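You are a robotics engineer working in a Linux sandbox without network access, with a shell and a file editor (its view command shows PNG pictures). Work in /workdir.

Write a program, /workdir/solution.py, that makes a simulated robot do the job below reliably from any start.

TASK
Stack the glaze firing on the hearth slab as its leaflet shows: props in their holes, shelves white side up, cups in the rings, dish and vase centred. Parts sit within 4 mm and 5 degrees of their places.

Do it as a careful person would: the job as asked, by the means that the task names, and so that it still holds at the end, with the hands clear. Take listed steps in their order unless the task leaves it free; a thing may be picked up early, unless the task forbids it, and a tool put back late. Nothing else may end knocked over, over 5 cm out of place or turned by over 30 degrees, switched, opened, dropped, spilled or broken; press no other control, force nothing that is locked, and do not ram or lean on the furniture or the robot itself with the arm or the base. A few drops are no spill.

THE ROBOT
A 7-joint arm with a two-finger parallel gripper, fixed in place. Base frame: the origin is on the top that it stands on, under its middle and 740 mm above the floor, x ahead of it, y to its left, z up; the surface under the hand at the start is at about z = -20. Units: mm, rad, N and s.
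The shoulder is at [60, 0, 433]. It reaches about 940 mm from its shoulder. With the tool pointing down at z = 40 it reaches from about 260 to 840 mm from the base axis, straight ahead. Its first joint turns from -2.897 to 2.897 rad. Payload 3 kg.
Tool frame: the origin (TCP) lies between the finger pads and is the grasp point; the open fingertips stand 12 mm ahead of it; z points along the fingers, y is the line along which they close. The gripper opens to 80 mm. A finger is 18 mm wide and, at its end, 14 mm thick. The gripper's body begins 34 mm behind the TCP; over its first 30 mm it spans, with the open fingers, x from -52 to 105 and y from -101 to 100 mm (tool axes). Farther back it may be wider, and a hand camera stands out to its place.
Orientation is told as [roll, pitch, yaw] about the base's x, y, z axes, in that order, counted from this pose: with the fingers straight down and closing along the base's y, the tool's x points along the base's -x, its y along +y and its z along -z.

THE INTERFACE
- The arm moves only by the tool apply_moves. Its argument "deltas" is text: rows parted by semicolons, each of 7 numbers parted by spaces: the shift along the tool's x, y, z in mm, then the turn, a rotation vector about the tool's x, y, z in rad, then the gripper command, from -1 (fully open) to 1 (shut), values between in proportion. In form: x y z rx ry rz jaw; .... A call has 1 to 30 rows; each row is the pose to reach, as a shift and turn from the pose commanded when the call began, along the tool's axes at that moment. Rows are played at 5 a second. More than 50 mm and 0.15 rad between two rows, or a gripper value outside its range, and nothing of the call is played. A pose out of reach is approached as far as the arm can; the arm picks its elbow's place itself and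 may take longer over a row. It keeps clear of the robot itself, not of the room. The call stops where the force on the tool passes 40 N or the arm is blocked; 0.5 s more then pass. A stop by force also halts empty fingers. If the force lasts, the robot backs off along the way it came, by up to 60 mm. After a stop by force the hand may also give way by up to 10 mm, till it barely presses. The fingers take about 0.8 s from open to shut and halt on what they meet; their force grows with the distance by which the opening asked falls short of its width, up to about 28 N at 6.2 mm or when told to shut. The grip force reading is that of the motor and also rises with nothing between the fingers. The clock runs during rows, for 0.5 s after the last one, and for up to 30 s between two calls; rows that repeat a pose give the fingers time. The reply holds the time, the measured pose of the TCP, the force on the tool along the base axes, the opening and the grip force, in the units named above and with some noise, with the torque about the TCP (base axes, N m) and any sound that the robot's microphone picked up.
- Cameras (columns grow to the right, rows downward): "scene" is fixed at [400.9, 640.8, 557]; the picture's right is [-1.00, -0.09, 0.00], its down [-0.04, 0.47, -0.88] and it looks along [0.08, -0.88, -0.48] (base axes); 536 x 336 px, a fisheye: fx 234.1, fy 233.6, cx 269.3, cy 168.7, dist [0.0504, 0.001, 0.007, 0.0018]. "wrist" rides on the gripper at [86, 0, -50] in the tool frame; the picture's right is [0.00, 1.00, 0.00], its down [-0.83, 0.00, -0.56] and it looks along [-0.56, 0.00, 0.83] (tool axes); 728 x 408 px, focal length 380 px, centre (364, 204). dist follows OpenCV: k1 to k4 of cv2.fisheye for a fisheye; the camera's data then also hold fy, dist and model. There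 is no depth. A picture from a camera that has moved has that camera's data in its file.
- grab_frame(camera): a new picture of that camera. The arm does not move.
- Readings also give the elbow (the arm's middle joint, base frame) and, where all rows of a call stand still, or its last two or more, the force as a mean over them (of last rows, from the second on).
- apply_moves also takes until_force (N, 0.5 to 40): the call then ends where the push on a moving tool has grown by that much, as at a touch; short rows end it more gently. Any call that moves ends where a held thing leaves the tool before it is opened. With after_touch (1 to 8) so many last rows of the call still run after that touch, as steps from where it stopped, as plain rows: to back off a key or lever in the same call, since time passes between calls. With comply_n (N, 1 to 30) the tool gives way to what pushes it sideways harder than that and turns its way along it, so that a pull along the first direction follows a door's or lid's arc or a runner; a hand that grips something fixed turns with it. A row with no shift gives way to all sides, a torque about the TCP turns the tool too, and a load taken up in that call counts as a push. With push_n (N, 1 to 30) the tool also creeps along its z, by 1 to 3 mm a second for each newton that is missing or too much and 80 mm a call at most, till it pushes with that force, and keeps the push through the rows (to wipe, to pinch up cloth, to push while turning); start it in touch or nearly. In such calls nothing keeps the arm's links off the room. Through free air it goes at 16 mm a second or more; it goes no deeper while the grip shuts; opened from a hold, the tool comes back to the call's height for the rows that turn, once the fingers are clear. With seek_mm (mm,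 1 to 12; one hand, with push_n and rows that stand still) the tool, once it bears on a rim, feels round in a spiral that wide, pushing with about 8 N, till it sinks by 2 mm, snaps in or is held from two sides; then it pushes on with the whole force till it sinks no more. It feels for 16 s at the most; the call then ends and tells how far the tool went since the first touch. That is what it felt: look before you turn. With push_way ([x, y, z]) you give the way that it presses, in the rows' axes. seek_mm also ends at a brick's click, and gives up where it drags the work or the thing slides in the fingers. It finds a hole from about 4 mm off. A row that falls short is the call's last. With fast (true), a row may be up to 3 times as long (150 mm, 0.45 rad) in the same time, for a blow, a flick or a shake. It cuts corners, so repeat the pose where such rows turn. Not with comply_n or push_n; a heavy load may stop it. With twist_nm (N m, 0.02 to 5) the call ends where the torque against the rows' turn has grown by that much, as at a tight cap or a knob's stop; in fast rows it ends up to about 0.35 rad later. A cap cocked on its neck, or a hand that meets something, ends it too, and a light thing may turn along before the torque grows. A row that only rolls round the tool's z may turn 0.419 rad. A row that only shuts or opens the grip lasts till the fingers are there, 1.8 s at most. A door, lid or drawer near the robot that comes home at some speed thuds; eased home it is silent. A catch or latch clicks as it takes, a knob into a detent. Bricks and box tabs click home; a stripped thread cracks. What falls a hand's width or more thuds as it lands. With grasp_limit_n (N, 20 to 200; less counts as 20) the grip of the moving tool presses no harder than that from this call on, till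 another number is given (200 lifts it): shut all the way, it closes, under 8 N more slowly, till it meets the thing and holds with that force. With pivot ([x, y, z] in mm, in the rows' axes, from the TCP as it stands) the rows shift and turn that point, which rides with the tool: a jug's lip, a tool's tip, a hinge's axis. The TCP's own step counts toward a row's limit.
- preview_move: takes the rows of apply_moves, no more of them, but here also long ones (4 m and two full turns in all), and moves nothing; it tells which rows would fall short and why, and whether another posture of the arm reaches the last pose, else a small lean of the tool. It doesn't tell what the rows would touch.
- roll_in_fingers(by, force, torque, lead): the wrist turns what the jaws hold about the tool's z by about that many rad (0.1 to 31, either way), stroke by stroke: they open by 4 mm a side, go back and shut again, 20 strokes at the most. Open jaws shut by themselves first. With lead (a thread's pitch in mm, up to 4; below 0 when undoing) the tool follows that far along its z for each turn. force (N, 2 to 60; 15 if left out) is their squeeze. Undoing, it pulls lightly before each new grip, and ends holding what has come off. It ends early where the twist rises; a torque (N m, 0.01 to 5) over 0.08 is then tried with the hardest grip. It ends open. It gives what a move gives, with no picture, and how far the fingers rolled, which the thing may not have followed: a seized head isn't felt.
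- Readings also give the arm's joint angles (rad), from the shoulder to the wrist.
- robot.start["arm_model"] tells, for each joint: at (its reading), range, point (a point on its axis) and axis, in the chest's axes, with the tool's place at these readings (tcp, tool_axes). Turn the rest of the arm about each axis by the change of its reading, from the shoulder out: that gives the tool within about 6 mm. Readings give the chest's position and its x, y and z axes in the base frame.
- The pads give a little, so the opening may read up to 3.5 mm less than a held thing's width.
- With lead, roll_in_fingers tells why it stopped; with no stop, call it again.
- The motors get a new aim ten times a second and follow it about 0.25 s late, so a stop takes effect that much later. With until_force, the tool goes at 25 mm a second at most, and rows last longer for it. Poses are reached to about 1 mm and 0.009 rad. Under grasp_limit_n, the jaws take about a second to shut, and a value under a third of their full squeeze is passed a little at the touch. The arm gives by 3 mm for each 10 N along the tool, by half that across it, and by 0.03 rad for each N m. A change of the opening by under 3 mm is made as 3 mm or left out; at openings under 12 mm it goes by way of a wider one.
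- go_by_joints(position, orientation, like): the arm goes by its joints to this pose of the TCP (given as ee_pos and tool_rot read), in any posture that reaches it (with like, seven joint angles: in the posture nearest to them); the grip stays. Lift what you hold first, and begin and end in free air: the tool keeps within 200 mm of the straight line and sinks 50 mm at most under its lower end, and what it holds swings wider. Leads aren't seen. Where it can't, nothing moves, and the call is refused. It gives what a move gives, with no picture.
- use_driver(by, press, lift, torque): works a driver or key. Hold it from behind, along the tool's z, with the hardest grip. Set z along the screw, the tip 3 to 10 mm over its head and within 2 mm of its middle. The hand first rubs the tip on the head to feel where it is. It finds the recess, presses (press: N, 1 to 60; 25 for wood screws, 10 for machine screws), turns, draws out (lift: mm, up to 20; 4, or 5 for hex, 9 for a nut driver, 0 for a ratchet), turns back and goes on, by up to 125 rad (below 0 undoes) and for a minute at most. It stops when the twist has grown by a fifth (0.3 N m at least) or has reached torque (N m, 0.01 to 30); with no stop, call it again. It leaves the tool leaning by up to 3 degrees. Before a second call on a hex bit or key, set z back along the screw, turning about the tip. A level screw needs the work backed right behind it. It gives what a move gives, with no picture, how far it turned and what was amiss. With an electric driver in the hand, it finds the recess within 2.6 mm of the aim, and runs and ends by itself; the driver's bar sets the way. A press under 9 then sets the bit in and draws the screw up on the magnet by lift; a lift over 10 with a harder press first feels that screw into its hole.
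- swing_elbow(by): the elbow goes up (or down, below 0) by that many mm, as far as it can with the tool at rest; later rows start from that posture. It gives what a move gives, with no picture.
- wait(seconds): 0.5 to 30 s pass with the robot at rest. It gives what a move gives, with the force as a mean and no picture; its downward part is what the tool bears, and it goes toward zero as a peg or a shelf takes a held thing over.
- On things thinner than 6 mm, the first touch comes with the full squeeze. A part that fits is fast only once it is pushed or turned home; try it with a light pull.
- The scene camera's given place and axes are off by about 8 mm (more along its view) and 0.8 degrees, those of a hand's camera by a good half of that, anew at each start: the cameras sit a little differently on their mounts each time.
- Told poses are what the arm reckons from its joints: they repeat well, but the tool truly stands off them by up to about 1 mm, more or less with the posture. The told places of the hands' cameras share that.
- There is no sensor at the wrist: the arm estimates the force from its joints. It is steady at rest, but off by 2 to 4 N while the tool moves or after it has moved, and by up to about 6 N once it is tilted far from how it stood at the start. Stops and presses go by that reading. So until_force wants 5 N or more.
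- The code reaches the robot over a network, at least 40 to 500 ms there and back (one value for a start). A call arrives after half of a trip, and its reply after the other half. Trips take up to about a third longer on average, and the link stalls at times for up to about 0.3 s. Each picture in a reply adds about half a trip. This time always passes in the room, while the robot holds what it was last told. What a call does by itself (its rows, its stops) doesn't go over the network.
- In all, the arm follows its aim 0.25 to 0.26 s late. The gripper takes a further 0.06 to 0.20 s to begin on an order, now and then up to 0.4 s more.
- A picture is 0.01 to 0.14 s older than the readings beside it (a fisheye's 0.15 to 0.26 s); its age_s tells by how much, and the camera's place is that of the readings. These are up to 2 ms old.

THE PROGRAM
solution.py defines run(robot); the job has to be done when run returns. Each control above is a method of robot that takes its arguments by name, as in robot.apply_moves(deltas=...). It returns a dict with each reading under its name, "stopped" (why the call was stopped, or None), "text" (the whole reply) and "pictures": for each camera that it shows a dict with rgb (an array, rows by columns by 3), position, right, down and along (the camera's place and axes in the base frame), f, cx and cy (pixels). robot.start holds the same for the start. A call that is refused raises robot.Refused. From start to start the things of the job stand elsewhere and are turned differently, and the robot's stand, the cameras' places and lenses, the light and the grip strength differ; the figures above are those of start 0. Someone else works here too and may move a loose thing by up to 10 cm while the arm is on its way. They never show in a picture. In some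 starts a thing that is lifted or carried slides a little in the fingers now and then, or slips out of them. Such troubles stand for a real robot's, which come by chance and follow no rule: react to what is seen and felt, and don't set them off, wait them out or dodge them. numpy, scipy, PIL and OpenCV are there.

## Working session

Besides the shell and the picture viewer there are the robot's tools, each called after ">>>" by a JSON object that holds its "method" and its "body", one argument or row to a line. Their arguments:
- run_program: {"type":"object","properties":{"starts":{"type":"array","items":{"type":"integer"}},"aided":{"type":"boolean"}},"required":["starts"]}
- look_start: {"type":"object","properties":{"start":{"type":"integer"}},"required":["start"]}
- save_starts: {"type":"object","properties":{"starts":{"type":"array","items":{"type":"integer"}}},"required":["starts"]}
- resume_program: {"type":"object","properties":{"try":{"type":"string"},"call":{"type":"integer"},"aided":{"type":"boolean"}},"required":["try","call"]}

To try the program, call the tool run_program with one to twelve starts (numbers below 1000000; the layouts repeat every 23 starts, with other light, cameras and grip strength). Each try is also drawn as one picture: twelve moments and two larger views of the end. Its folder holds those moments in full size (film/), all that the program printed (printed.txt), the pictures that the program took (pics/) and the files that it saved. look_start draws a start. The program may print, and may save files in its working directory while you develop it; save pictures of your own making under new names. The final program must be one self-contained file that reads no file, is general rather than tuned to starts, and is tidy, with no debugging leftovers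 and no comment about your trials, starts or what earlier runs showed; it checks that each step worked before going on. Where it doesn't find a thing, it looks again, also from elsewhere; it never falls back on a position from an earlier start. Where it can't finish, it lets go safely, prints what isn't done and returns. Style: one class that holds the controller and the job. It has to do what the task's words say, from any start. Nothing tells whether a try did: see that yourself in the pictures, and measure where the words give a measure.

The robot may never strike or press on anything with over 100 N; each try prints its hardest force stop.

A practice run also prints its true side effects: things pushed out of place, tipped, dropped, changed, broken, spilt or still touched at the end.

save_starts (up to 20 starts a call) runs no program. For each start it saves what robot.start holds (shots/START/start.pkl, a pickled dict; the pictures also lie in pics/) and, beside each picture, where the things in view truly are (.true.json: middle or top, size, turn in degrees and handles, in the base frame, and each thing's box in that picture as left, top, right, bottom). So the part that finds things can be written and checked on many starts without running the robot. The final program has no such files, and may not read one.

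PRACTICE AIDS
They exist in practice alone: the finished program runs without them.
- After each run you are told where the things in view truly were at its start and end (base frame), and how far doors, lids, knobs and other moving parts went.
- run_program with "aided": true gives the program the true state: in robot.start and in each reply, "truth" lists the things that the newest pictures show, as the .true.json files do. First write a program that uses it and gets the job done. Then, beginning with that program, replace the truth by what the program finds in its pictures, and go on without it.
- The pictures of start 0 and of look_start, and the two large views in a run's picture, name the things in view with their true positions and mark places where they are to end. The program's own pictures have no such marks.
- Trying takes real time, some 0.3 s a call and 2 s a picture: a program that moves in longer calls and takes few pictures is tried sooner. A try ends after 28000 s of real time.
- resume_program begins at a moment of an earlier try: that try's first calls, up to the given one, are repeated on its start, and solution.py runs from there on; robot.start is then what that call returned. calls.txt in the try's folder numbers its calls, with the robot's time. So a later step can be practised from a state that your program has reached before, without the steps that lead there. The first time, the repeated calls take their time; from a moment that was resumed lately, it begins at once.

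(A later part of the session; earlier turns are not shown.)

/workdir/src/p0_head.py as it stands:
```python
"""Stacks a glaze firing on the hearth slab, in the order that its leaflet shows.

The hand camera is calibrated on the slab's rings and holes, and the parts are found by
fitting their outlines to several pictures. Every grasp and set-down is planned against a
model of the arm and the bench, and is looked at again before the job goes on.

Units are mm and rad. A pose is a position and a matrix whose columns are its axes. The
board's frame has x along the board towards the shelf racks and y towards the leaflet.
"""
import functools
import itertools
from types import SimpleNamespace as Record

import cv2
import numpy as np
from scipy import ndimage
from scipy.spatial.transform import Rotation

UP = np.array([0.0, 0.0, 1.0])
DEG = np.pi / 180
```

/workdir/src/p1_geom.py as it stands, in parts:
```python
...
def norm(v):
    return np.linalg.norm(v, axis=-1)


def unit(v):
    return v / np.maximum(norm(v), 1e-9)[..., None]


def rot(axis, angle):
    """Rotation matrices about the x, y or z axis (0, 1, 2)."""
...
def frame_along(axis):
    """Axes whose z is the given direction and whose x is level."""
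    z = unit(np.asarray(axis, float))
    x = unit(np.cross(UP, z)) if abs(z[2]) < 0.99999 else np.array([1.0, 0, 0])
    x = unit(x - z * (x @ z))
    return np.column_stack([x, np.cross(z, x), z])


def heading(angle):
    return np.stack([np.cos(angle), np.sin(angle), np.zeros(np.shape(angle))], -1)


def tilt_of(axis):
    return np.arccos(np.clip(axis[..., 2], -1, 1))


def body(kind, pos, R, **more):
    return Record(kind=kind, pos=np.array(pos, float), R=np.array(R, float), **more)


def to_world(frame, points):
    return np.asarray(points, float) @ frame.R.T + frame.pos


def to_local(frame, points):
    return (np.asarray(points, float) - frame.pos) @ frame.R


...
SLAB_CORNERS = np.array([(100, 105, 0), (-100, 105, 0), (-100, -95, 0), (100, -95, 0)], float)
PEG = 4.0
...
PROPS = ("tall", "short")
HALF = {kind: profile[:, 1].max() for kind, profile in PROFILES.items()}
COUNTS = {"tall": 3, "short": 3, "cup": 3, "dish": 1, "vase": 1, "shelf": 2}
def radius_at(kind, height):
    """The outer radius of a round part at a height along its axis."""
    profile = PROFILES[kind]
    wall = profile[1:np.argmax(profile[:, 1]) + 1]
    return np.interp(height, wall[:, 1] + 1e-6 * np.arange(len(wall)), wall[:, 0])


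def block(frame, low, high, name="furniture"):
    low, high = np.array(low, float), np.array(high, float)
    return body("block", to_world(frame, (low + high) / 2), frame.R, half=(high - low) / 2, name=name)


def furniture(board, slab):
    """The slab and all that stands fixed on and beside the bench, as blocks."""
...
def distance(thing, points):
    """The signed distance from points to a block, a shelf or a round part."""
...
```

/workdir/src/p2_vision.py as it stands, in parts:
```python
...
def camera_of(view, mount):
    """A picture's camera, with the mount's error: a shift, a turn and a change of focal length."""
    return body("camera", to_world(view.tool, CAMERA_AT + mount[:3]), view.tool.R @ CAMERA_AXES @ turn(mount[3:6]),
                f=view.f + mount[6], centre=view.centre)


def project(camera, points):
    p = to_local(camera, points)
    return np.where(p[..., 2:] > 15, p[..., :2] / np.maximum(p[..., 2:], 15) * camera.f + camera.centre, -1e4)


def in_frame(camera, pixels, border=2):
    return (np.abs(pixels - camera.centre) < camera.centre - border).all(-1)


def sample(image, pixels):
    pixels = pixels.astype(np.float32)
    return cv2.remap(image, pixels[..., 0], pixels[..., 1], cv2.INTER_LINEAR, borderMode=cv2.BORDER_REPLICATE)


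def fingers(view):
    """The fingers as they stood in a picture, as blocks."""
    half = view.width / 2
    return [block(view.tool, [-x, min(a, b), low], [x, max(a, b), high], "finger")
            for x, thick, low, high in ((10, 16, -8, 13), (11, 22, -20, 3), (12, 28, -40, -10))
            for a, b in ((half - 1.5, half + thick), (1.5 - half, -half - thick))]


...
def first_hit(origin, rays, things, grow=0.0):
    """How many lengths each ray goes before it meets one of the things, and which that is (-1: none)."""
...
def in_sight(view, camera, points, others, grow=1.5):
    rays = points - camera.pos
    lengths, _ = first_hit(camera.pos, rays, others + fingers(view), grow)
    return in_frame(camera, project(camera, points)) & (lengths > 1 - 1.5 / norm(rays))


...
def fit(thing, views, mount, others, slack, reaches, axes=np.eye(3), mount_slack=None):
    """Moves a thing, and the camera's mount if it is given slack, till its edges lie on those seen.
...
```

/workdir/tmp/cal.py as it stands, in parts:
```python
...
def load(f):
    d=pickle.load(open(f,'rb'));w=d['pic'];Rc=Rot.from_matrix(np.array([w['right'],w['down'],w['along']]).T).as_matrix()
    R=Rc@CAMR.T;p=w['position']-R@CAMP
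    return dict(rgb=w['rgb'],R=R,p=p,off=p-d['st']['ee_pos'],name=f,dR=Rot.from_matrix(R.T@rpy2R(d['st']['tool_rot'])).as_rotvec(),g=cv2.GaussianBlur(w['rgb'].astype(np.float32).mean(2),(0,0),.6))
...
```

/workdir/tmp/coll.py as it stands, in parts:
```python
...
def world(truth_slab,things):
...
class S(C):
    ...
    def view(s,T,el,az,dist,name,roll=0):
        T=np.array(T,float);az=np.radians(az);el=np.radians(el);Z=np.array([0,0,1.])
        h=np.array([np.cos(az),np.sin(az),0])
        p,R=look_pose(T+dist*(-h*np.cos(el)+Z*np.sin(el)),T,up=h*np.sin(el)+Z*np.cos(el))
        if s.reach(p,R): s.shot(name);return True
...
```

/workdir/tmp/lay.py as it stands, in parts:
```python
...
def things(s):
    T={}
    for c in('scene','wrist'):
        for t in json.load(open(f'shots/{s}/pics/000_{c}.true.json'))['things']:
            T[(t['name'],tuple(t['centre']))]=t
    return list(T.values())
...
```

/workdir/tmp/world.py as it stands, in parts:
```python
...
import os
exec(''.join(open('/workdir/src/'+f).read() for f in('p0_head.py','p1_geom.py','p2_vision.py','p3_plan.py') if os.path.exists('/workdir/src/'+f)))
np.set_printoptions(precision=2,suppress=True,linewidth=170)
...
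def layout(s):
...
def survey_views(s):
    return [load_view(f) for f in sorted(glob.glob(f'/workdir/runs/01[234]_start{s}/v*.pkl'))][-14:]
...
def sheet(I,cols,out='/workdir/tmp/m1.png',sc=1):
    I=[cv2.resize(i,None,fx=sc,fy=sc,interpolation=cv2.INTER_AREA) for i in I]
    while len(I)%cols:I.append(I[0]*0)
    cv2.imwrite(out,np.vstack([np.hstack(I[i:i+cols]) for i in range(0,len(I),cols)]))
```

```bash
cd /workdir; cat > src/p2b_find.py <<'E'

# ---------------------------------------------------------------- finding the parts

# Mixtures for the parts' shades, less the slab's: a weight, then three means and three spreads.
SHADES = {
    "vase": [(0.8, 0.04, -0.13, -0.3, 0.08, 0.025, 0.25), (0.2, 0.23, -0.08, -0.75, 0.1, 0.05, 0.4)],
    "dish": [(0.5, -0.05, 0.14, -0.8, 0.06, 0.025, 0.3), (0.5, 0.0, 0.08, -0.45, 0.1, 0.035, 0.3)],
    "cup": [(0.35, -0.58, -0.03, -1.2, 0.08, 0.02, 0.3), (0.25, -0.43, -0.04, -0.2, 0.07, 0.015, 0.25),
            (0.4, -0.2, -0.04, -0.5, 0.16, 0.025, 0.35)],
    "prop": [(0.3, -0.08, -0.04, -0.75, 0.06, 0.016, 0.3), (0.7, -0.22, -0.056, -0.33, 0.04, 0.014, 0.25)],
}
FAMILIES = {"vase": ("vase",), "dish": ("dish",), "cup": ("cup",), "prop": PROPS}
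SHADE_BINS = np.array([0.035, 0.014, 0.2])


def shades(view):
    """Red over blue, green over both, and lightness, as logarithms, at half a picture's size."""
    rgb = cv2.GaussianBlur(view.rgb.astype(np.float32), (0, 0), 0.8)
    logs = np.log(cv2.resize(rgb, None, fx=0.5, fy=0.5, interpolation=cv2.INTER_AREA) + 2)
    return logs @ np.array([[1, 0, -1], [-0.5, 1, -0.5], [1 / 3, 1 / 3, 1 / 3]], np.float32).T


def expectation(view, mount, things, grow=0.0):
    """The halved camera of a picture, and for each of its pixels the depth and index of the thing there."""
    camera = camera_of(view, mount)
    camera.f, camera.centre = camera.f / 2, (camera.centre - 0.5) / 2
    rows, columns = np.indices(np.array(view.rgb.shape[:2]) // 2)
    rays = np.dstack([columns - camera.centre[0], rows - camera.centre[1], np.full(rows.shape, camera.f)]) / camera.f
    depth, which = first_hit(camera.pos, (rays @ camera.R.T).astype(np.float32), things + fingers(view), grow)
    return camera, np.minimum(depth, 3000).astype(np.float32), which


def slab_shade(views, mount, slab):
    slab = block(slab, SLAB_CORNERS[2] - UP, SLAB_CORNERS[0], "slab")
    return np.median(np.vstack([shades(view)[expectation(view, mount, [slab])[2] == 0] for view in views]), 0)


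def evidence(view, mount, things, reference):
    """For each pixel, how much more it is like a part of each family than like what lies behind (-1 to 1)."""
    camera, depth, which = expectation(view, mount, things, 2.0)
    shade = shades(view) - reference
    cells = tuple(np.clip(shade / SHADE_BINS + [32, 24, 15], 0, [63, 47, 19]).astype(int).transpose(2, 0, 1))
    usual = np.full(which.shape, 0.3)
    for index in np.unique(which):
        region = which == index
        counts = np.zeros((64, 48, 20))
        np.add.at(counts, tuple(cell[region] for cell in cells), 1 / (region.sum() + 300) / SHADE_BINS.prod())
        about = ndimage.maximum_filter(region, 3)
        usual[about] = np.maximum(usual, ndimage.gaussian_filter(counts, 0.6)[cells])[about]
    maps = {}
    for family, mixture in SHADES.items():
        like = sum(weight * np.exp(-0.5 * norm((shade - rest[:3]) / rest[3:]) ** 2) / np.prod(rest[3:]) / 15.7
                   for weight, *rest in mixture)
        maps[family] = np.clip(np.log(like / usual + 1e-9) / 1.5 + 0.3, -1, 1).astype(np.float32)
    return Record(view=view, camera=camera, depth=depth, maps=maps)


def votes(sight, image, points):
    """An image's values where points show in it; 0 for those that are hidden."""
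    local = to_local(sight.camera, points)
    pixels = local[..., :2] / np.maximum(local[..., 2:], 15) * sight.camera.f + sight.camera.centre
    shown = in_frame(sight.camera, pixels, 0) & (local[..., 2] > 15)
    return sample(image, pixels) * (shown & (local[..., 2] < sample(sight.depth, pixels) + 3))


@functools.lru_cache(None)
def facets(kind):
    """Points on a round part's outside, and their normals scaled by the area that each stands for."""
    half = HALF[kind] - PEG * (kind in PROPS)
    heights = np.linspace(-half, half, int(half / 6) + 2)
    radii = radius_at(kind, heights * 0.999)
    profile = np.vstack([(0, -half), np.c_[radii, heights], (radii[-1] * 0.6, half), (0, half)])
    middles, sides = (profile[1:] + profile[:-1]) / 2, np.diff(profile, axis=0)
    out = heading((np.arange(12) + np.arange(len(middles))[:, None] * 0.38) * 30 * DEG)
    points = middles[:, None, :1] * out + middles[:, None, 1:] * UP
    normals = (sides[:, None, 1:] * out - sides[:, None, :1] * UP) * middles[:, None, :1] * np.pi / 6
    return points.reshape(-1, 3), normals.reshape(-1, 3)


def frames_along(axes):
    x = unit(np.cross([0.01, 0.02, 1.0], axes))
    return np.stack([x, np.cross(axes, x), axes], -1)


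def backing(kind, pos, axes, sights, solids):
    """For many poses of a part, the evidence within its silhouettes (mm2), less a price for sinking into things."""
    R = np.swapaxes(frames_along(axes), 1, 2)
    points, normals = (a @ R for a in facets(kind))
    points, total = points + pos[:, None], 0
    for sight in sights:
        area = np.maximum(normals @ unit(sight.camera.pos - pos)[..., None], 0)[..., 0]
        total = total + (votes(sight, sight.maps["prop" if kind in PROPS else kind], points) * area).sum(1)
    sunk = np.min([distance(solid, points[:, ::3]).min(1) for solid in solids], 0)
    return total - 60 * len(sights) * np.maximum(-1 - sunk, 0)


def search_pose(kind, seed, sights, solids):
    """The pose about a point that has the most backing, found by narrowing random draws."""
    random = np.random.default_rng(0)
    axes = random.normal(size=(360, 3))
    axes[:90], axes[90:240, 2] = UP, 0
    pos, axes = seed + random.normal(0, 8, (360, 3)), unit(axes)
    for spread in (7, 5, 3.5, 2.5, 1.5, 0):
        scores = backing(kind, pos, axes, sights, solids)
        best = np.argsort(-scores)[:10 if spread > 4 else 4]
        if not spread:
            return body(kind, pos[best[0]], frame_along(axes[best[0]])), scores[best[0]]
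        parents = np.resize(best, 100)
        noise = random.normal(0, spread, (100, 6)) * random.uniform(0.3, 1, (100, 1))
        noise[:len(best)] = 0
        pos, axes = pos[parents] + 0.7 * noise[:, :3], unit(axes[parents] + noise[:, 3:] / 30)


def upright(part, solids):
    """A part that nearly stands upright on one of the solids, set exactly so; else None."""
    axis = part.R[:, 2] * (np.sign(part.R[2, 2]) if part.kind in PROPS else 1)
    drop, _ = first_hit(part.pos, -UP[None], solids)
    for height in (HALF[part.kind], HALF[part.kind] - PEG)[:1 + (part.kind in PROPS)]:
        if tilt_of(axis) < 8 * DEG and abs(drop[0] - height) < (2 if part.kind in PROPS else 5):
            return body(part.kind, part.pos + (height - drop[0]) * UP, np.eye(3))
    return None


def pin_down(rough, views, mount, others):
    """The best fit to edges from a rough pose, with a pot tried both ways round."""
    flipped = body(rough.kind, rough.pos, rough.R @ rot(0, np.pi))
    starts = [rough] if rough.kind in PROPS else [rough, flipped, body(rough.kind, rough.pos, np.eye(3))]
    fits = [fit(start, views, mount, others, (6, 6, 6, 0.2, 0.2, 0.001), (5, 3, 2, 1.5), start.R) for start in starts]
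    return max(fits, key=lambda found: found.share)


def find_parts(views, mount, scenery, reference, places, wanted):
    """Looks for so many parts of each kind about the given points; those found, with their fits' shares."""
    sights = [evidence(view, mount, scenery, reference) for view in views]
    found = []
    for family, kinds in FAMILIES.items():
        open_places, failures = np.ones(places.shape[:2], bool), 0
        while failures < 3:
            missing = [kind for kind in kinds if sum(part.kind == kind for part in found) < wanted.get(kind, 0)]
            blur = 2.5 if family == "prop" else 5
            tally = sum(votes(sight, cv2.GaussianBlur(sight.maps[family], (0, 0), blur), places) for sight in sights)
            if not missing or (tally * open_places).max() < 0.3:
                break
            seed = places.reshape(-1, 3)[np.argmax(tally * open_places)]
            near = [sight for sight in sights if in_frame(sight.camera, project(sight.camera, seed), -20)]
            solids = [thing for thing in scenery + found if distance(thing, seed) < 90]
            rough, score = max((search_pose(kind, seed, near, solids) for kind in kinds), key=lambda entry: entry[1])
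            result = pin_down(rough, [sight.view for sight in near], mount, scenery + found)
            if DEBUG: print('   ', family, rough.kind, seed, 'tally %.1f score %.0f share %.2f n %d' % ((tally * open_places).max(), score, result.share, result.count), 'moved %.1f' % norm(result.thing.pos - rough.pos))
            open_places &= norm(places - seed) > 18
            if result.share < 0.45 or result.count < 40 or rough.kind not in missing:
                failures += 1
                continue
            part = upright(result.thing, solids) or result.thing
            part.share = result.share
            found.append(part)
            for sight in near:
                covered = expectation(sight.view, mount, [part], 2.0)[2] == 0
                for image in sight.maps.values():
                    image[covered] = np.minimum(image[covered], 0) * 0.3
    return found
E
sed -i "s/'p2_vision.py','p3_plan.py'/'p2_vision.py','p2b_find.py','p3_plan.py'/" tmp/world.py; echo "DEBUG=False" >> tmp/world.py
cat > tmp/t18.py <<'E'
import world
from world import *
world.DEBUG=len(sys.argv)==2
M=pickle.load(open('tmp/mounts.pkl','rb'))
for s in map(int,sys.argv[1:]):
    V=survey_views(s);b,sl,P=layout(s);m,sp,sR=M[s];slab=body('slab',sp,sR);board=body('f',sp*[1,1,0],sR);t=time.time()
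    ref=slab_shade(V[:4],m,slab);sc=furniture(board,slab)+P[-2:]
    g=np.stack(np.meshgrid(np.arange(-470,520,7.),np.arange(-250,180,7.),np.arange(-6,60,9.),indexing='ij'),-1);g=to_world(board,g.reshape(len(g),-1,3))
    F=find_parts(V[4:],m,sc,ref,g,COUNTS);out=[]
    for p in P[:-2]:
        c=[f for f in F if f.kind==p.kind];f=min(c,key=lambda f:norm(f.pos-p.pos)) if c else None
        if f is None or norm(f.pos-p.pos)>15: out.append('MISS %s %s'%(p.kind,to_local(b,p.pos).round()));continue
        d=f.R[:,2]@p.R[:,2];a=np.arccos(np.clip(abs(d) if p.kind in PROPS else d,-1,1))/DEG
        out.append('%s %.1f/%.0f/%.2f%s'%(p.kind[0],norm(f.pos-p.pos),a,f.share,'!!' if a>5 or norm(f.pos-p.pos)>2 else ''))
    print(s,len(F),'%.0fs'%(time.time()-t),' '.join(out),flush=True)
E
export OMP_NUM_THREADS=1; python3 tmp/t18.py 2
```

```text
    vase vase [825.21  14.82  38.95] tally 2.8 score 7000 share 0.89 n 407 moved 0.5
    dish dish [656.87  34.51  12.19] tally 2.6 score 6057 share 0.97 n 391 moved 0.6
    cup cup [750.85 197.91  20.85] tally 5.3 score 8718 share 0.93 n 575 moved 6.1
    cup cup [815.23 123.69  20.84] tally 3.5 score 6010 share 0.97 n 401 moved 3.2
    cup cup [864.71 173.21  20.71] tally 3.4 score 5929 share 0.98 n 401 moved 3.1
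    prop short [508.26 341.35  30.05] tally 7.0 score 6748 share 0.94 n 508 moved 0.9
    prop tall [409.21 470.    30.05] tally 5.9 score 7091 share 0.21 n 533 moved 2.0
    prop tall [582.44 405.7    2.86] tally 5.7 score 7254 share 0.94 n 566 moved 1.1
    prop tall [414.14 465.03  12.04] tally 5.7 score 7265 share 0.23 n 546 moved 1.2
    prop tall [443.85 435.35  12.03] tally 5.6 score 7459 share 0.89 n 487 moved 1.2
    prop short [414.19 465.08  48.04] tally 4.4 score 5424 share 0.91 n 424 moved 1.9
    prop tall [612.08 504.7   -6.3 ] tally 3.9 score 6059 share 0.88 n 302 moved 3.1
    prop short [498.16 667.99  -6.32] tally 3.9 score 4492 share 0.81 n 284 moved 1.5
2 11 8s t 1.2/3/0.88 t 0.6/50/0.89!! t 0.2/0/0.94 c 0.6/0/0.93 c 0.2/0/0.97 c 0.3/0/0.98 s 0.9/2/0.81 s 0.5/0/0.94 s 0.5/0/0.91 d 0.6/0/0.97 v 0.2/0/0.89
```

```bash
cd /workdir; python3 - <<'E'
s=open('src/p2b_find.py').read()
s=s.replace('''            rough, score = max((search_pose(kind, seed, near, solids) for kind in kinds), key=lambda entry: entry[1])
            result = pin_down(rough, [sight.view for sight in near], mount, scenery + found)
''','''            guesses = sorted((search_pose(kind, seed, near, solids) for kind in kinds), key=lambda entry: -entry[1])
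            fits = [pin_down(rough, [sight.view for sight in near], mount, scenery + found) for rough, _ in guesses]
            result = max(fits, key=lambda entry: entry.share);rough,score=guesses[fits.index(result)]
''')
open('src/p2b_find.py','w').write(s)
E
export OMP_NUM_THREADS=1; (python3 tmp/t18.py 0 1 2 3 4 5 6 7 8 9 10 11 > tmp/a.txt &  python3 tmp/t18.py 12 13 14 15 16 17 18 19 20 21 22 > tmp/b.txt; wait); cat tmp/a.txt tmp/b.txt; python3 - <<'E'
import sys;sys.path.insert(0,'tmp')
from world import *
for t in things(2):
    if 'prop' in t['name']: print(t)
E
```

```text
0 11 8s t 1.5/1/0.85 t 0.7/0/0.94 t 0.9/0/0.92 c 0.2/0/0.56 c 1.1/0/0.91 c 1.0/0/0.95 s 1.0/0/0.94 s 0.7/2/0.90 s 0.6/0/0.95 d 1.4/0/0.95 v 0.8/0/0.92
1 10 8s t 1.1/0/0.94 t 0.7/0/0.95 t 0.7/0/0.95 c 0.9/0/0.92 c 1.2/0/0.97 MISS cup [-441.   56.    0.] s 0.8/0/0.95 s 1.0/9/0.90!! s 1.2/2/0.92 d 1.6/0/0.97 v 0.2/0/0.93
2 11 8s t 1.2/3/0.88 t 0.6/50/0.90!! t 0.2/0/0.94 c 0.6/0/0.93 c 0.2/0/0.97 c 0.3/0/0.98 s 0.9/2/0.81 s 0.5/0/0.94 s 0.5/0/0.87 d 0.6/0/0.97 v 0.2/0/0.89
3 11 10s t 1.2/0/0.97 t 1.3/0/0.97 t 1.4/0/0.94 c 0.7/0/0.97 c 1.1/0/0.83 c 0.7/0/0.96 s 1.3/0/0.96 s 1.3/12/0.91!! s 1.2/1/0.92 d 0.9/0/0.95 v 0.9/0/0.93
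4 11 11s t 1.5/3/0.61 t 1.2/0/0.95 t 0.9/0/0.96 c 0.7/0/0.97 c 1.1/0/0.96 c 1.1/0/0.96 s 1.4/0/0.89 s 1.6/0/0.92 s 1.3/0/0.96 d 1.6/0/0.97 v 0.9/0/0.91
5 11 10s t 1.1/1/0.89 t 0.4/0/0.92 t 0.7/0/0.94 c 0.4/0/0.95 c 0.3/0/0.93 c 0.2/0/0.90 s 0.6/0/0.93 s 0.5/1/0.91 s 1.0/0/0.95 d 0.4/0/0.97 v 0.6/0/0.94
6 11 9s t 0.4/0/0.92 t 1.1/1/0.93 t 0.6/0/0.93 c 0.7/0/0.93 c 0.1/0/0.95 c 1.1/0/0.93 s 0.9/1/0.90 s 0.5/0/0.96 s 0.5/0/0.95 d 0.4/0/0.96 v 0.8/0/0.90
7 11 10s t 0.5/0/0.94 t 0.3/0/0.95 t 0.6/1/0.95 c 0.3/0/0.94 c 0.5/0/0.97 c 0.6/0/0.88 s 0.9/0/0.96 s 0.5/0/0.92 s 0.4/81/0.92!! d 0.5/0/0.99 v 0.3/0/0.90
8 11 10s t 1.4/1/0.96 t 0.5/0/0.94 t 0.9/0/0.97 c 1.3/0/0.94 c 0.7/0/0.96 c 1.5/0/0.95 s 1.3/0/0.96 s 1.3/0/0.88 s 0.7/1/0.92 d 1.2/45/0.96!! v 1.1/0/0.91
9 11 9s t 1.0/0/0.96 t 0.5/0/0.96 t 1.1/0/0.91 c 0.8/0/0.93 c 1.1/0/0.95 c 4.1/0/0.54!! s 1.0/0/0.89 s 0.8/0/0.93 s 0.7/0/0.94 d 0.3/0/0.95 v 0.9/0/0.92
10 11 8s t 0.6/58/0.89!! t 0.4/0/0.90 t 0.5/1/0.87 c 1.6/0/0.91 c 0.7/0/0.95 c 0.6/0/0.96 s 1.1/0/0.90 s 1.0/2/0.84 s 0.4/54/0.87!! d 1.2/0/0.95 v 0.2/0/0.91
11 11 9s t 0.7/0/0.94 t 0.6/0/0.96 t 0.3/0/0.96 c 0.5/0/0.96 c 0.4/0/0.94 c 9.8/107/0.45!! s 0.8/0/0.96 s 0.8/0/0.93 s 0.6/0/0.95 d 0.4/0/0.97 v 0.3/0/0.92
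12 11 10s t 0.2/0/0.83 t 0.8/1/0.87 t 0.6/1/0.88 c 7.8/91/0.46!! c 0.4/0/0.93 c 0.5/0/0.92 s 0.5/0/0.91 s 0.6/0/0.94 s 0.8/1/0.88 d 0.4/0/0.96 v 0.6/0/0.93
13 10 10s t 1.0/0/0.96 MISS tall [ 103. -137.    5.] t 1.0/5/0.92 c 1.0/0/0.97 c 0.5/0/0.88 c 0.6/0/0.96 s 1.0/0/0.91 MISS short [ 381. -206.   -7.] s 1.6/2/0.85 d 1.6/62/0.88!! v 1.2/0/0.91
14 11 10s t 0.9/0/0.92 t 1.3/4/0.88 t 0.3/0/0.96 c 0.2/0/0.95 c 0.4/0/0.98 c 0.8/0/0.94 s 1.4/1/0.88 s 1.2/0/0.94 s 1.1/1/0.91 d 1.1/0/0.96 v 1.2/0/0.95
15 10 10s t 0.6/0/0.96 t 1.0/0/0.95 t 0.9/1/0.92 c 0.6/0/0.97 c 0.6/0/0.94 MISS cup [-195. -204.    0.] s 1.1/0/0.93 s 0.7/0/0.92 s 0.3/12/0.89!! d 1.4/0/0.94 v 0.4/0/0.90
16 11 10s t 0.6/0/0.98 t 1.5/1/0.93 t 1.3/0/0.96 c 1.5/0/0.92 c 0.6/0/0.94 c 1.2/0/0.98 s 1.2/0/0.97 s 0.9/0/0.92 s 1.7/0/0.93 d 1.1/0/0.97 v 0.9/0/0.94
17 11 10s t 1.5/1/0.86 t 0.9/0/0.95 t 0.8/0/0.98 c 0.5/0/0.95 c 1.2/0/0.96 c 0.7/0/0.96 s 1.5/0/0.98 s 1.3/0/0.93 s 1.8/1/0.95 d 1.5/0/0.94 MISS vase [-308.  136.   33.]
18 11 9s t 1.1/0/0.93 t 0.6/0/0.92 t 1.8/1/0.88 c 1.2/0/0.86 c 1.3/0/0.89 c 1.4/0/0.92 s 0.5/0/0.93 s 1.2/0/0.91 s 1.6/2/0.81 d 1.6/0/0.95 v 1.4/0/0.87
19 11 9s MISS tall [ 37. 157.  31.] t 1.0/0/0.93 t 1.0/0/0.96 c 0.5/0/0.95 c 0.5/0/0.97 c 1.1/172/0.69!! s 0.6/0/0.95 s 0.8/0/0.89 s 1.0/73/0.93!! d 0.4/0/0.96 v 0.7/0/0.92
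20 11 10s t 0.9/0/0.96 t 1.5/0/0.91 t 1.7/0/0.88 c 9.5/6/0.51!! c 0.6/0/0.83 c 1.3/0/0.78 s 1.6/1/0.92 s 1.1/0/0.93 s 1.4/1/0.90 d 0.8/0/0.82 v 0.3/0/0.87
21 11 9s t 0.4/0/0.91 t 0.4/0/0.88 t 0.8/0/0.86 c 0.6/0/0.92 c 0.8/0/0.96 c 0.6/0/0.95 s 0.9/0/0.87 s 0.4/0/0.87 s 1.1/0/0.90 d 4.3/40/0.50!! v 0.6/0/0.93
22 11 9s t 1.0/0/0.96 t 1.8/1/0.92 t 1.0/52/0.88!! c 1.4/0/0.92 c 0.9/0/0.98 c 1.0/0/0.94 s 1.2/8/0.88!! s 1.1/0/0.97 s 1.9/1/0.85 d 1.1/0/0.96 v 0.8/0/0.92
{'name': 'tall kiln prop', 'centre': [627.0, 516.0, -5.0], 'size': [27.0, 27.0, 78.0], 'yaw': -46.0, 'tilt': 92, 'foot_top_z': [-23.0, 12.0], 'box': [553, 148, 607, 205]}
{'name': 'tall kiln prop', 'centre': [434.0, 425.0, 26.0], 'size': [27.0, 27.0, 78.0], 'yaw': 29.0, 'tilt': 46, 'foot_top_z': [-13.0, 64.0], 'box': [545, 0, 583, 17]}
{'name': 'tall kiln prop', 'centre': [581.0, 407.0, 31.0], 'size': [27.0, 27.0, 78.0], 'yaw': 39.0, 'tilt': 0, 'foot_top_z': [-8.0, 70.0], 'box': [478, 129, 528, 188]}
{'name': 'short kiln prop', 'centre': [492.0, 660.0, -7.0], 'size': [27.0, 27.0, 53.0], 'yaw': -45.0, 'tilt': 90, 'foot_top_z': [-23.0, 9.0]}
{'name': 'short kiln prop', 'centre': [506.0, 342.0, 19.0], 'size': [27.0, 27.0, 53.0], 'yaw': 158.0, 'tilt': 0, 'foot_top_z': [-8.0, 45.0], 'box': [421, 53, 460, 98]}
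{'name': 'short kiln prop', 'centre': [408.0, 469.0, 19.0], 'size': [27.0, 27.0, 53.0], 'yaw': -176.0, 'tilt': 0, 'foot_top_z': [-8.0, 45.0]}
```

```bash
cd /workdir; export OMP_NUM_THREADS=1; for s in 1 9 13 17 19; do python3 tmp/t18.py $s; done; cat > tmp/t19.py <<'E'
from world import *
M=pickle.load(open('tmp/mounts.pkl','rb'));I=[]
for s,kind,X in eval(sys.argv[1]):
    V=survey_views(s);b,sl,P=layout(s);m,sp,sR=M[s];slab=body('slab',sp,sR);board=body('f',sp*[1,1,0],sR)
    ref=slab_shade(V[:4],m,slab);sc=furniture(board,slab)+P[-2:];p=min([p for p in P if p.kind==kind],key=lambda p:norm(to_local(b,p.pos)[:2]-X))
    row=[[],[]]
    for v in V[4:]:
        c=camera_of(v,m);px=project(c,p.pos)
        if in_frame(c,px,5):
            e=evidence(v,m,sc,ref);mp=cv2.resize(e.maps['prop' if kind in PROPS else kind],None,fx=2,fy=2)
            row[0].append(cv2.getRectSubPix(v.rgb[...,::-1].copy(),(150,150),tuple(px)));row[1].append(cv2.cvtColor(cv2.getRectSubPix((mp*127+128).astype('u1'),(150,150),tuple(px)),cv2.COLOR_GRAY2BGR))
    for r in row: I+=(r+[np.zeros((150,150,3),'u1')]*5)[:5]
sheet(I,10,sc=1.2)
E
python3 tmp/t19.py "[(1,'cup',(-441,56)),(11,'cup',(-200,-200)),(12,'cup',(-200,-200)),(15,'cup',(-195,-204)),(20,'cup',(-200,-200)),(21,'dish',(0,0)),(17,'vase',(0,0)),(19,'tall',(37,157)),(13,'tall',(103,-137))]"
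```

```text
    vase vase [615.83  76.22  12.03] tally 2.8 score 8418 share 0.93 n 295 moved 0.9
    dish dish [813.59 205.27  20.93] tally 3.9 score 8868 share 0.97 n 497 moved 2.5
    cup cup [764.27 106.18  20.97] tally 3.9 score 6626 share 0.97 n 401 moved 5.3
    cup cup [843.52  76.62   2.95] tally 2.5 score 4078 share 0.92 n 283 moved 3.5
    cup cup [818.95 -27.36   2.98] tally 1.3 score 1827 share 0.38 n 139 moved 3.3
    cup cup [818.94 -17.46  20.98] tally 1.3 score 1656 share 0.44 n 135 moved 5.2
    cup cup [813.99 -12.52  38.98] tally 1.3 score 1402 share 0.35 n 238 moved 3.9
    prop tall [525.97 501.74   2.97] tally 6.9 score 8030 share 0.95 n 600 moved 2.0
    prop tall [580.5  457.29  11.96] tally 5.3 score 5645 share 0.94 n 427 moved 1.8
    prop short [630.06 417.77  -6.05] tally 4.9 score 3942 share 0.95 n 325 moved 1.6
    prop short [337.47 729.09  -6.02] tally 4.7 score 4986 share 0.90 n 323 moved 0.6
    prop tall [273.21 684.43  -5.99] tally 4.6 score 6680 share 0.95 n 393 moved 3.8
    prop short [441.5  684.73  -6.04] tally 3.5 score 4482 share 0.92 n 310 moved 2.1
1 10 8s t 1.1/0/0.94 t 0.7/0/0.95 t 0.7/0/0.95 c 0.9/0/0.92 c 1.2/0/0.97 MISS cup [-441.   56.    0.] s 0.8/0/0.95 s 1.0/9/0.90!! s 1.2/2/0.92 d 1.6/0/0.97 v 0.2/0/0.93
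    vase vase [902.21 164.37  11.63] tally 2.4 score 6721 share 0.92 n 499 moved 2.7
    dish dish [733.93 134.66  11.82] tally 4.7 score 10570 share 0.95 n 572 moved 1.2
    cup cup [605.21 471.23  20.9 ] tally 5.4 score 9051 share 0.93 n 608 moved 4.1
    cup cup [763.62 253.45  20.77] tally 5.4 score 9928 share 0.95 n 582 moved 7.6
    cup cup [659.7   20.8   20.92] tally 3.0 score 4447 share 0.54 n 273 moved 1.7
    prop tall [516.15 500.92  56.99] tally 7.2 score 7752 share 0.91 n 710 moved 1.6
    prop tall [392.4  476.16  57.13] tally 5.8 score 6782 share 0.96 n 609 moved 2.1
    prop short [352.78 525.65  39.17] tally 5.7 score 3842 share 0.28 n 444 moved 2.1
    prop short [684.39 392.04   2.83] tally 5.5 score 5325 share 0.89 n 406 moved 1.3
    prop tall [382.5  555.35  57.13] tally 5.5 score 4864 share 0.96 n 523 moved 2.1
    prop short [357.7  698.89  30.13] tally 4.9 score 4956 share 0.94 n 377 moved 1.2
    prop short [347.81 520.69  21.17] tally 4.7 score 3420 share 0.93 n 387 moved 2.1
9 11 10s t 1.0/0/0.96 t 0.5/0/0.96 t 1.1/0/0.91 c 0.8/0/0.93 c 1.1/0/0.95 c 4.1/0/0.54!! s 1.0/0/0.89 s 0.8/0/0.93 s 0.7/0/0.94 d 0.3/0/0.95 v 0.9/0/0.92
    vase vase [765.04 313.24   3.  ] tally 3.3 score 9951 share 0.91 n 639 moved 1.1
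    dish dish [819.48  11.31   2.79] tally 2.8 score 6014 share 0.88 n 500 moved 5.5
    cup cup [680.9  397.38  12.06] tally 4.9 score 8629 share 0.88 n 564 moved 5.6
    cup cup [760.09 169.69  20.9 ] tally 4.5 score 7695 share 0.97 n 452 moved 4.5
    cup cup [631.39  60.8   11.82] tally 4.3 score 7674 share 0.96 n 449 moved 2.0
    prop short [581.9  476.59   3.11] tally 8.4 score 9274 share 0.66 n 586 moved 2.1
    prop short [482.91 446.89   3.08] tally 7.7 score 8951 share 0.91 n 548 moved 1.2
    prop tall [438.36 412.21  57.06] tally 7.6 score 10544 share 0.96 n 686 moved 2.4
    prop short [631.4  506.29  -5.87] tally 6.6 score 6997 share 0.85 n 502 moved 2.1
    prop short [542.3  516.19   3.13] tally 6.3 score 2544 share 0.35 n 498 moved 1.4
    prop tall [304.72 694.39  -5.75] tally 5.8 score 8732 share 0.92 n 450 moved 1.9
    prop short [418.56 748.83  -5.71] tally 4.8 score 5932 share 0.90 n 370 moved 2.1
    prop short [413.61 733.98   3.28] tally 4.7 score 5885 share 0.90 n 372 moved 2.3
13 10 10s t 1.0/0/0.96 MISS tall [ 103. -137.    5.] t 1.0/5/0.92 c 1.0/0/0.97 c 0.5/0/0.88 c 0.6/0/0.96 s 1.0/0/0.91 MISS short [ 381. -206.   -7.] s 1.6/2/0.85 d 1.6/62/0.88!! v 1.2/0/0.91
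    vase vase [665.89  15.66  12.15] tally 3.5 score 5675 share 0.61 n 182 moved 3.0
    dish dish [656.44 431.44   3.05] tally 6.7 score 13131 share 0.94 n 833 moved 1.1
    cup cup [651.19 149.31   3.11] tally 4.5 score 8620 share 0.95 n 529 moved 2.4
    cup cup [849.2  178.81  21.22] tally 3.5 score 6333 share 0.96 n 403 moved 6.2
    cup cup [829.3   89.73  21.23] tally 3.5 score 6301 share 0.96 n 416 moved 3.2
    prop tall [611.99 525.53  -6.  ] tally 6.4 score 9304 share 0.86 n 521 moved 2.1
    prop tall [399.09 481.22  20.88] tally 6.2 score 8218 share 0.98 n 609 moved 3.2
    prop short [710.7  277.95  30.11] tally 5.9 score 6068 share 0.98 n 445 moved 1.8
    prop short [305.3  704.05  -6.23] tally 5.7 score 6281 share 0.95 n 431 moved 0.9
    prop short [597.08 481.01  21.  ] tally 5.3 score 4596 share 0.93 n 434 moved 4.8
    prop tall [384.05 298.09  20.91] tally 4.7 score 3477 share 0.95 n 221 moved 3.8
17 11 10s t 1.5/1/0.86 t 0.9/0/0.95 t 0.8/0/0.98 c 0.5/0/0.95 c 1.2/0/0.96 c 0.7/0/0.96 s 1.5/0/0.98 s 1.3/0/0.93 s 1.8/1/0.95 d 1.5/0/0.94 MISS vase [-308.  136.   33.]
    vase vase [892.85 183.79  29.72] tally 2.5 score 7708 share 0.92 n 500 moved 2.0
    dish dish [684.86  -4.23   3.06] tally 3.7 score 7128 share 0.96 n 343 moved 2.0
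    cup cup [744.33 144.24  11.9 ] tally 4.3 score 7526 share 0.97 n 437 moved 2.7
    cup cup [803.7   65.03  20.89] tally 3.6 score 6591 share 0.95 n 408 moved 5.0
    cup cup [828.55 337.25  11.69] tally 3.1 score 5288 share 0.69 n 349 moved 6.0
    prop short [432.62 416.62  30.05] tally 7.8 score 8080 share 0.95 n 588 moved 1.2
    prop short [571.24 485.86  29.86] tally 6.7 score 6946 share 0.89 n 545 moved 2.2
    prop tall [536.59 530.41  11.87] tally 5.9 score 7154 share 0.93 n 597 moved 0.9
    prop tall [274.33 604.79  57.09] tally 5.7 score 7325 share 0.96 n 530 moved 1.6
    prop short [358.48 738.36   2.92] tally 4.8 score 5223 share 0.93 n 360 moved 1.2
    prop tall [397.87 223.57   3.21] tally 1.4 score 1154 share 0.56 n 89 moved 2.4
19 11 9s MISS tall [ 37. 157.  31.] t 1.0/0/0.93 t 1.0/0/0.96 c 0.5/0/0.95 c 0.5/0/0.97 c 1.1/172/0.69!! s 0.6/0/0.95 s 0.8/0/0.89 s 1.0/73/0.93!! d 0.4/0/0.96 v 0.7/0/0.92
```

View /workdir/tmp/m1.png

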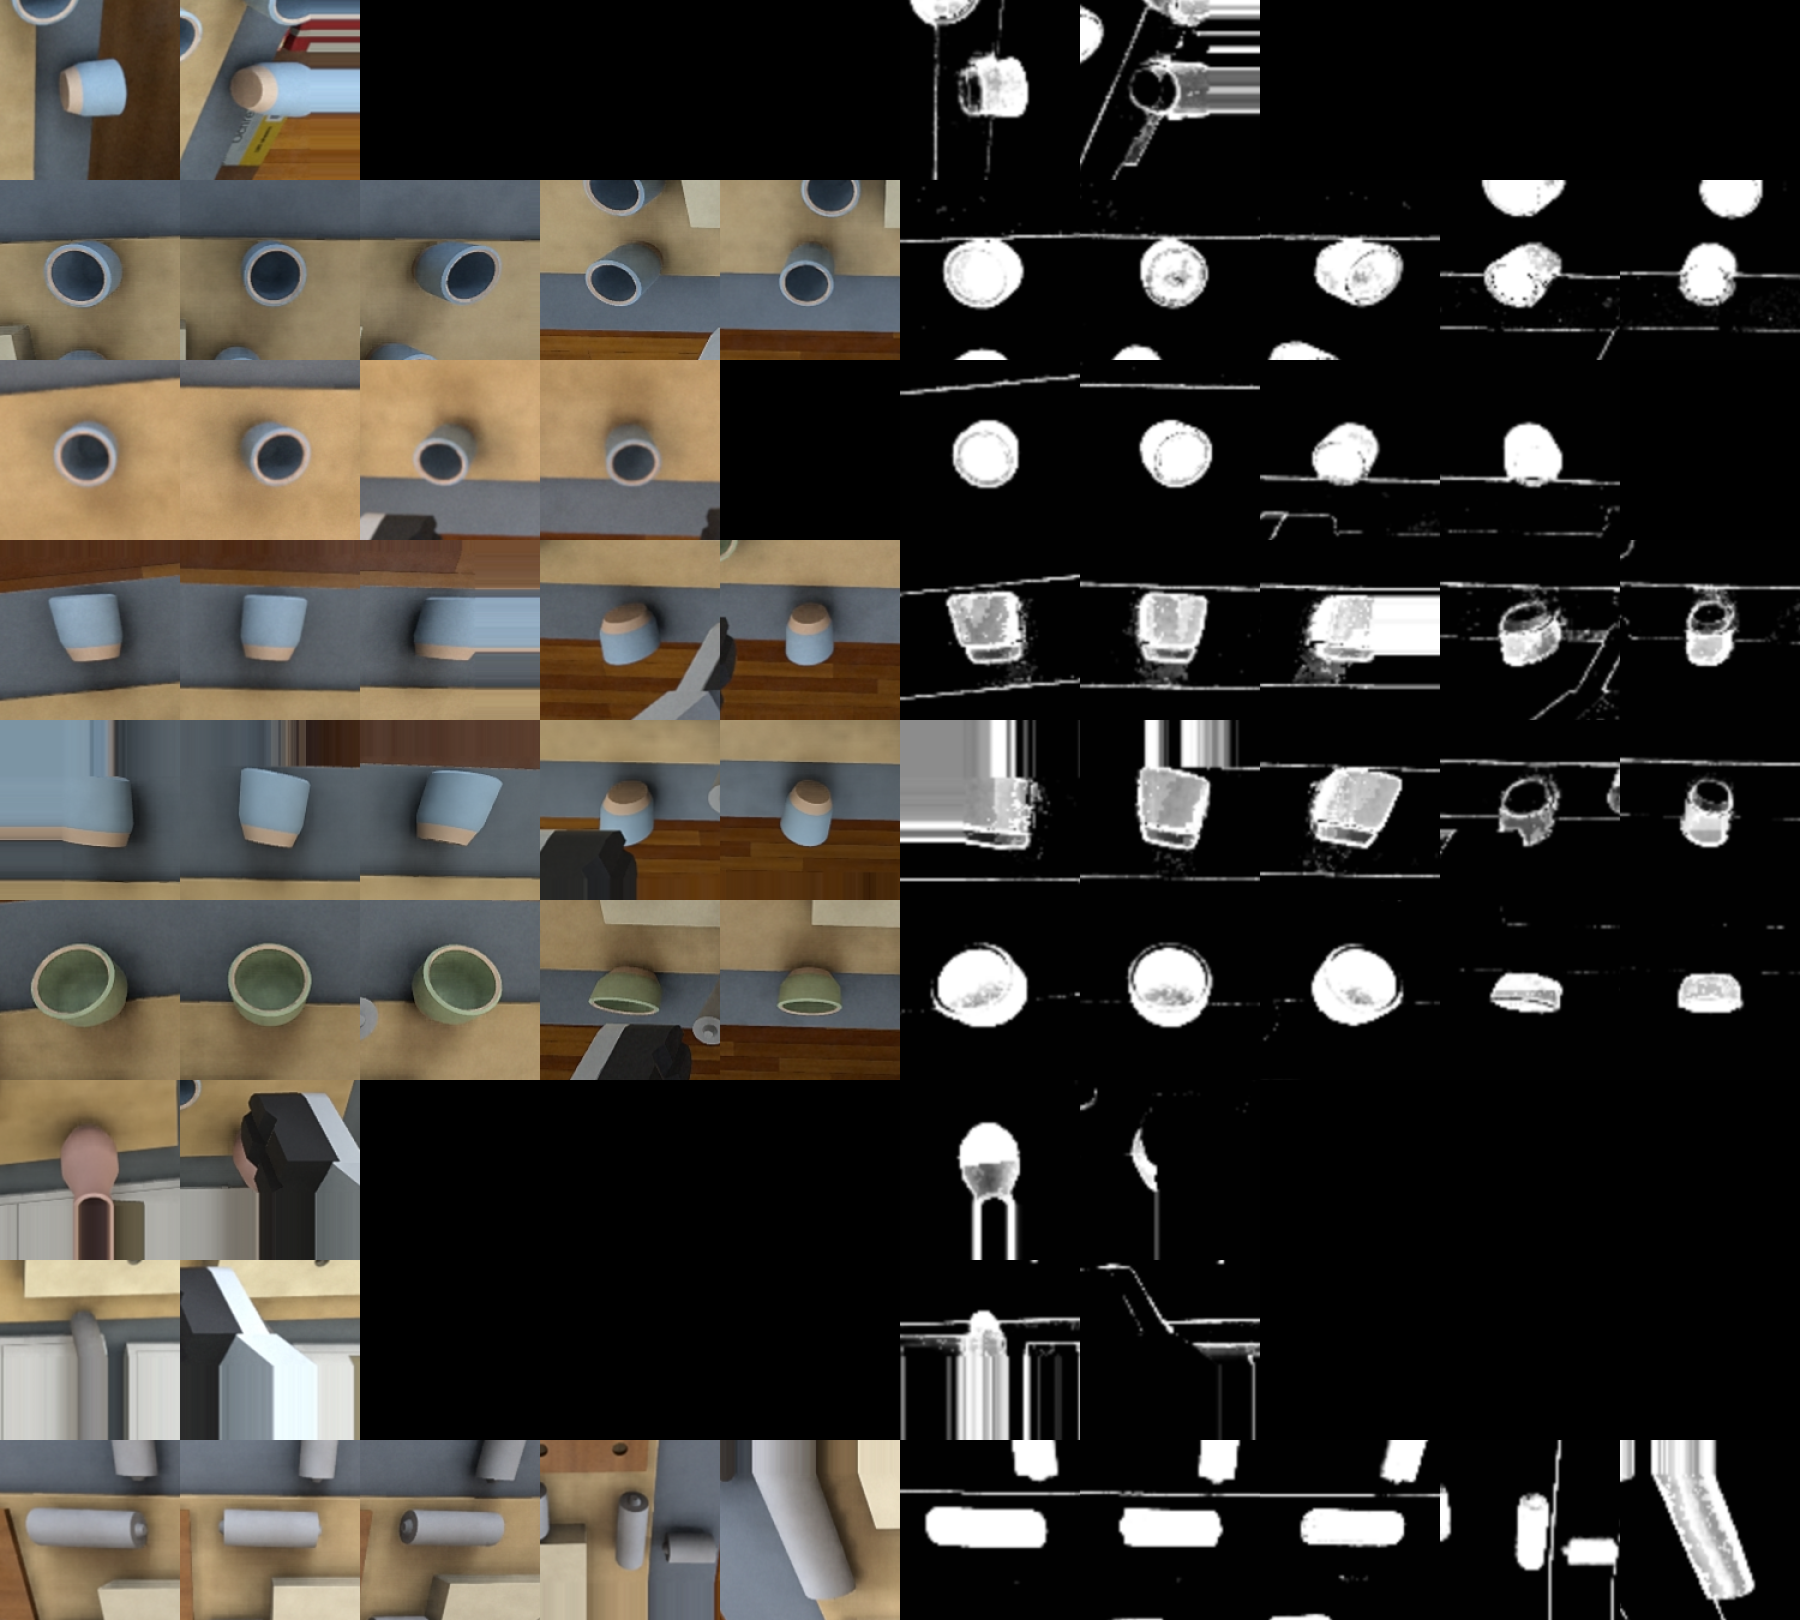

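```bash
cd /workdir; export OMP_NUM_THREADS=1; cat > tmp/t20.py <<'E'
from world import *
M=pickle.load(open('tmp/mounts.pkl','rb'))
A={k:[] for k in('cup','dish','vase')}
for s in range(0,23,2):
    V=survey_views(s);b,sl,P=layout(s);m,sp,sR=M[s];ref=slab_shade(V[:4],m,sl)
    for p in P:
        if p.kind in A and p.R[2,2]>.999:
            o=[q for q in P if q is not p]+furniture(b,sl)
            f=fit(p,V,m,o,(3,3,1,.001,.001,.001),(2,1.5,1));p=f.thing
            for v in V:
                c=camera_of(v,m);e=to_local(p,c.pos)
                if np.hypot(*e[:2])<.8*e[2]: continue
                h=np.arange(0.5,25,1.)-HALF[p.kind];pts=to_world(p,radius_at(p.kind,h)[:,None]*unit(e*[1,1,0])+h[:,None]*UP)
                if in_sight(v,c,pts,o).all():
                    L=np.log(sample(v.rgb.astype('f4'),project(c,pts)[None])[0]+2);A[p.kind].append(np.c_[L[:,0]-L[:,2],L[:,1]-(L[:,0]+L[:,2])/2]-ref[:2])
for k in A: print(k,len(A[k]));print(np.median(A[k],0).T)
E
python3 tmp/t20.py
```

```text
cup 86
[[ 0.37  0.34  0.31  0.29  0.23  0.18  0.11  0.04 -0.03 -0.1  -0.15 -0.18 -0.2  -0.21 -0.23 -0.22 -0.23 -0.24 -0.24 -0.24 -0.25 -0.26 -0.26 -0.26 -0.27]
 [-0.01 -0.02 -0.03 -0.04 -0.04 -0.04 -0.04 -0.04 -0.04 -0.04 -0.03 -0.03 -0.03 -0.03 -0.03 -0.02 -0.02 -0.02 -0.02 -0.03 -0.03 -0.03 -0.02 -0.02 -0.03]]
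dish 39
[[0.31 0.3  0.29 0.27 0.25 0.23 0.22 0.21 0.2  0.15 0.14 0.13 0.12 0.13 0.09 0.1  0.08 0.07 0.09 0.1  0.09 0.08 0.08 0.07 0.06]
 [0.03 0.03 0.04 0.04 0.05 0.05 0.06 0.06 0.07 0.07 0.08 0.08 0.09 0.09 0.09 0.1  0.1  0.09 0.09 0.09 0.09 0.09 0.1  0.1  0.1 ]]
vase 34
[[ 0.29  0.28  0.25  0.25  0.25  0.24  0.23  0.22  0.21  0.2   0.2   0.19  0.19  0.18  0.18  0.16  0.16  0.15  0.15  0.14  0.15  0.14  0.12  0.12  0.11]
 [-0.03 -0.03 -0.04 -0.05 -0.06 -0.07 -0.07 -0.08 -0.09 -0.1  -0.11 -0.11 -0.12 -0.12 -0.13 -0.13 -0.13 -0.13 -0.13 -0.13 -0.14 -0.14 -0.14 -0.14 -0.14]]
```

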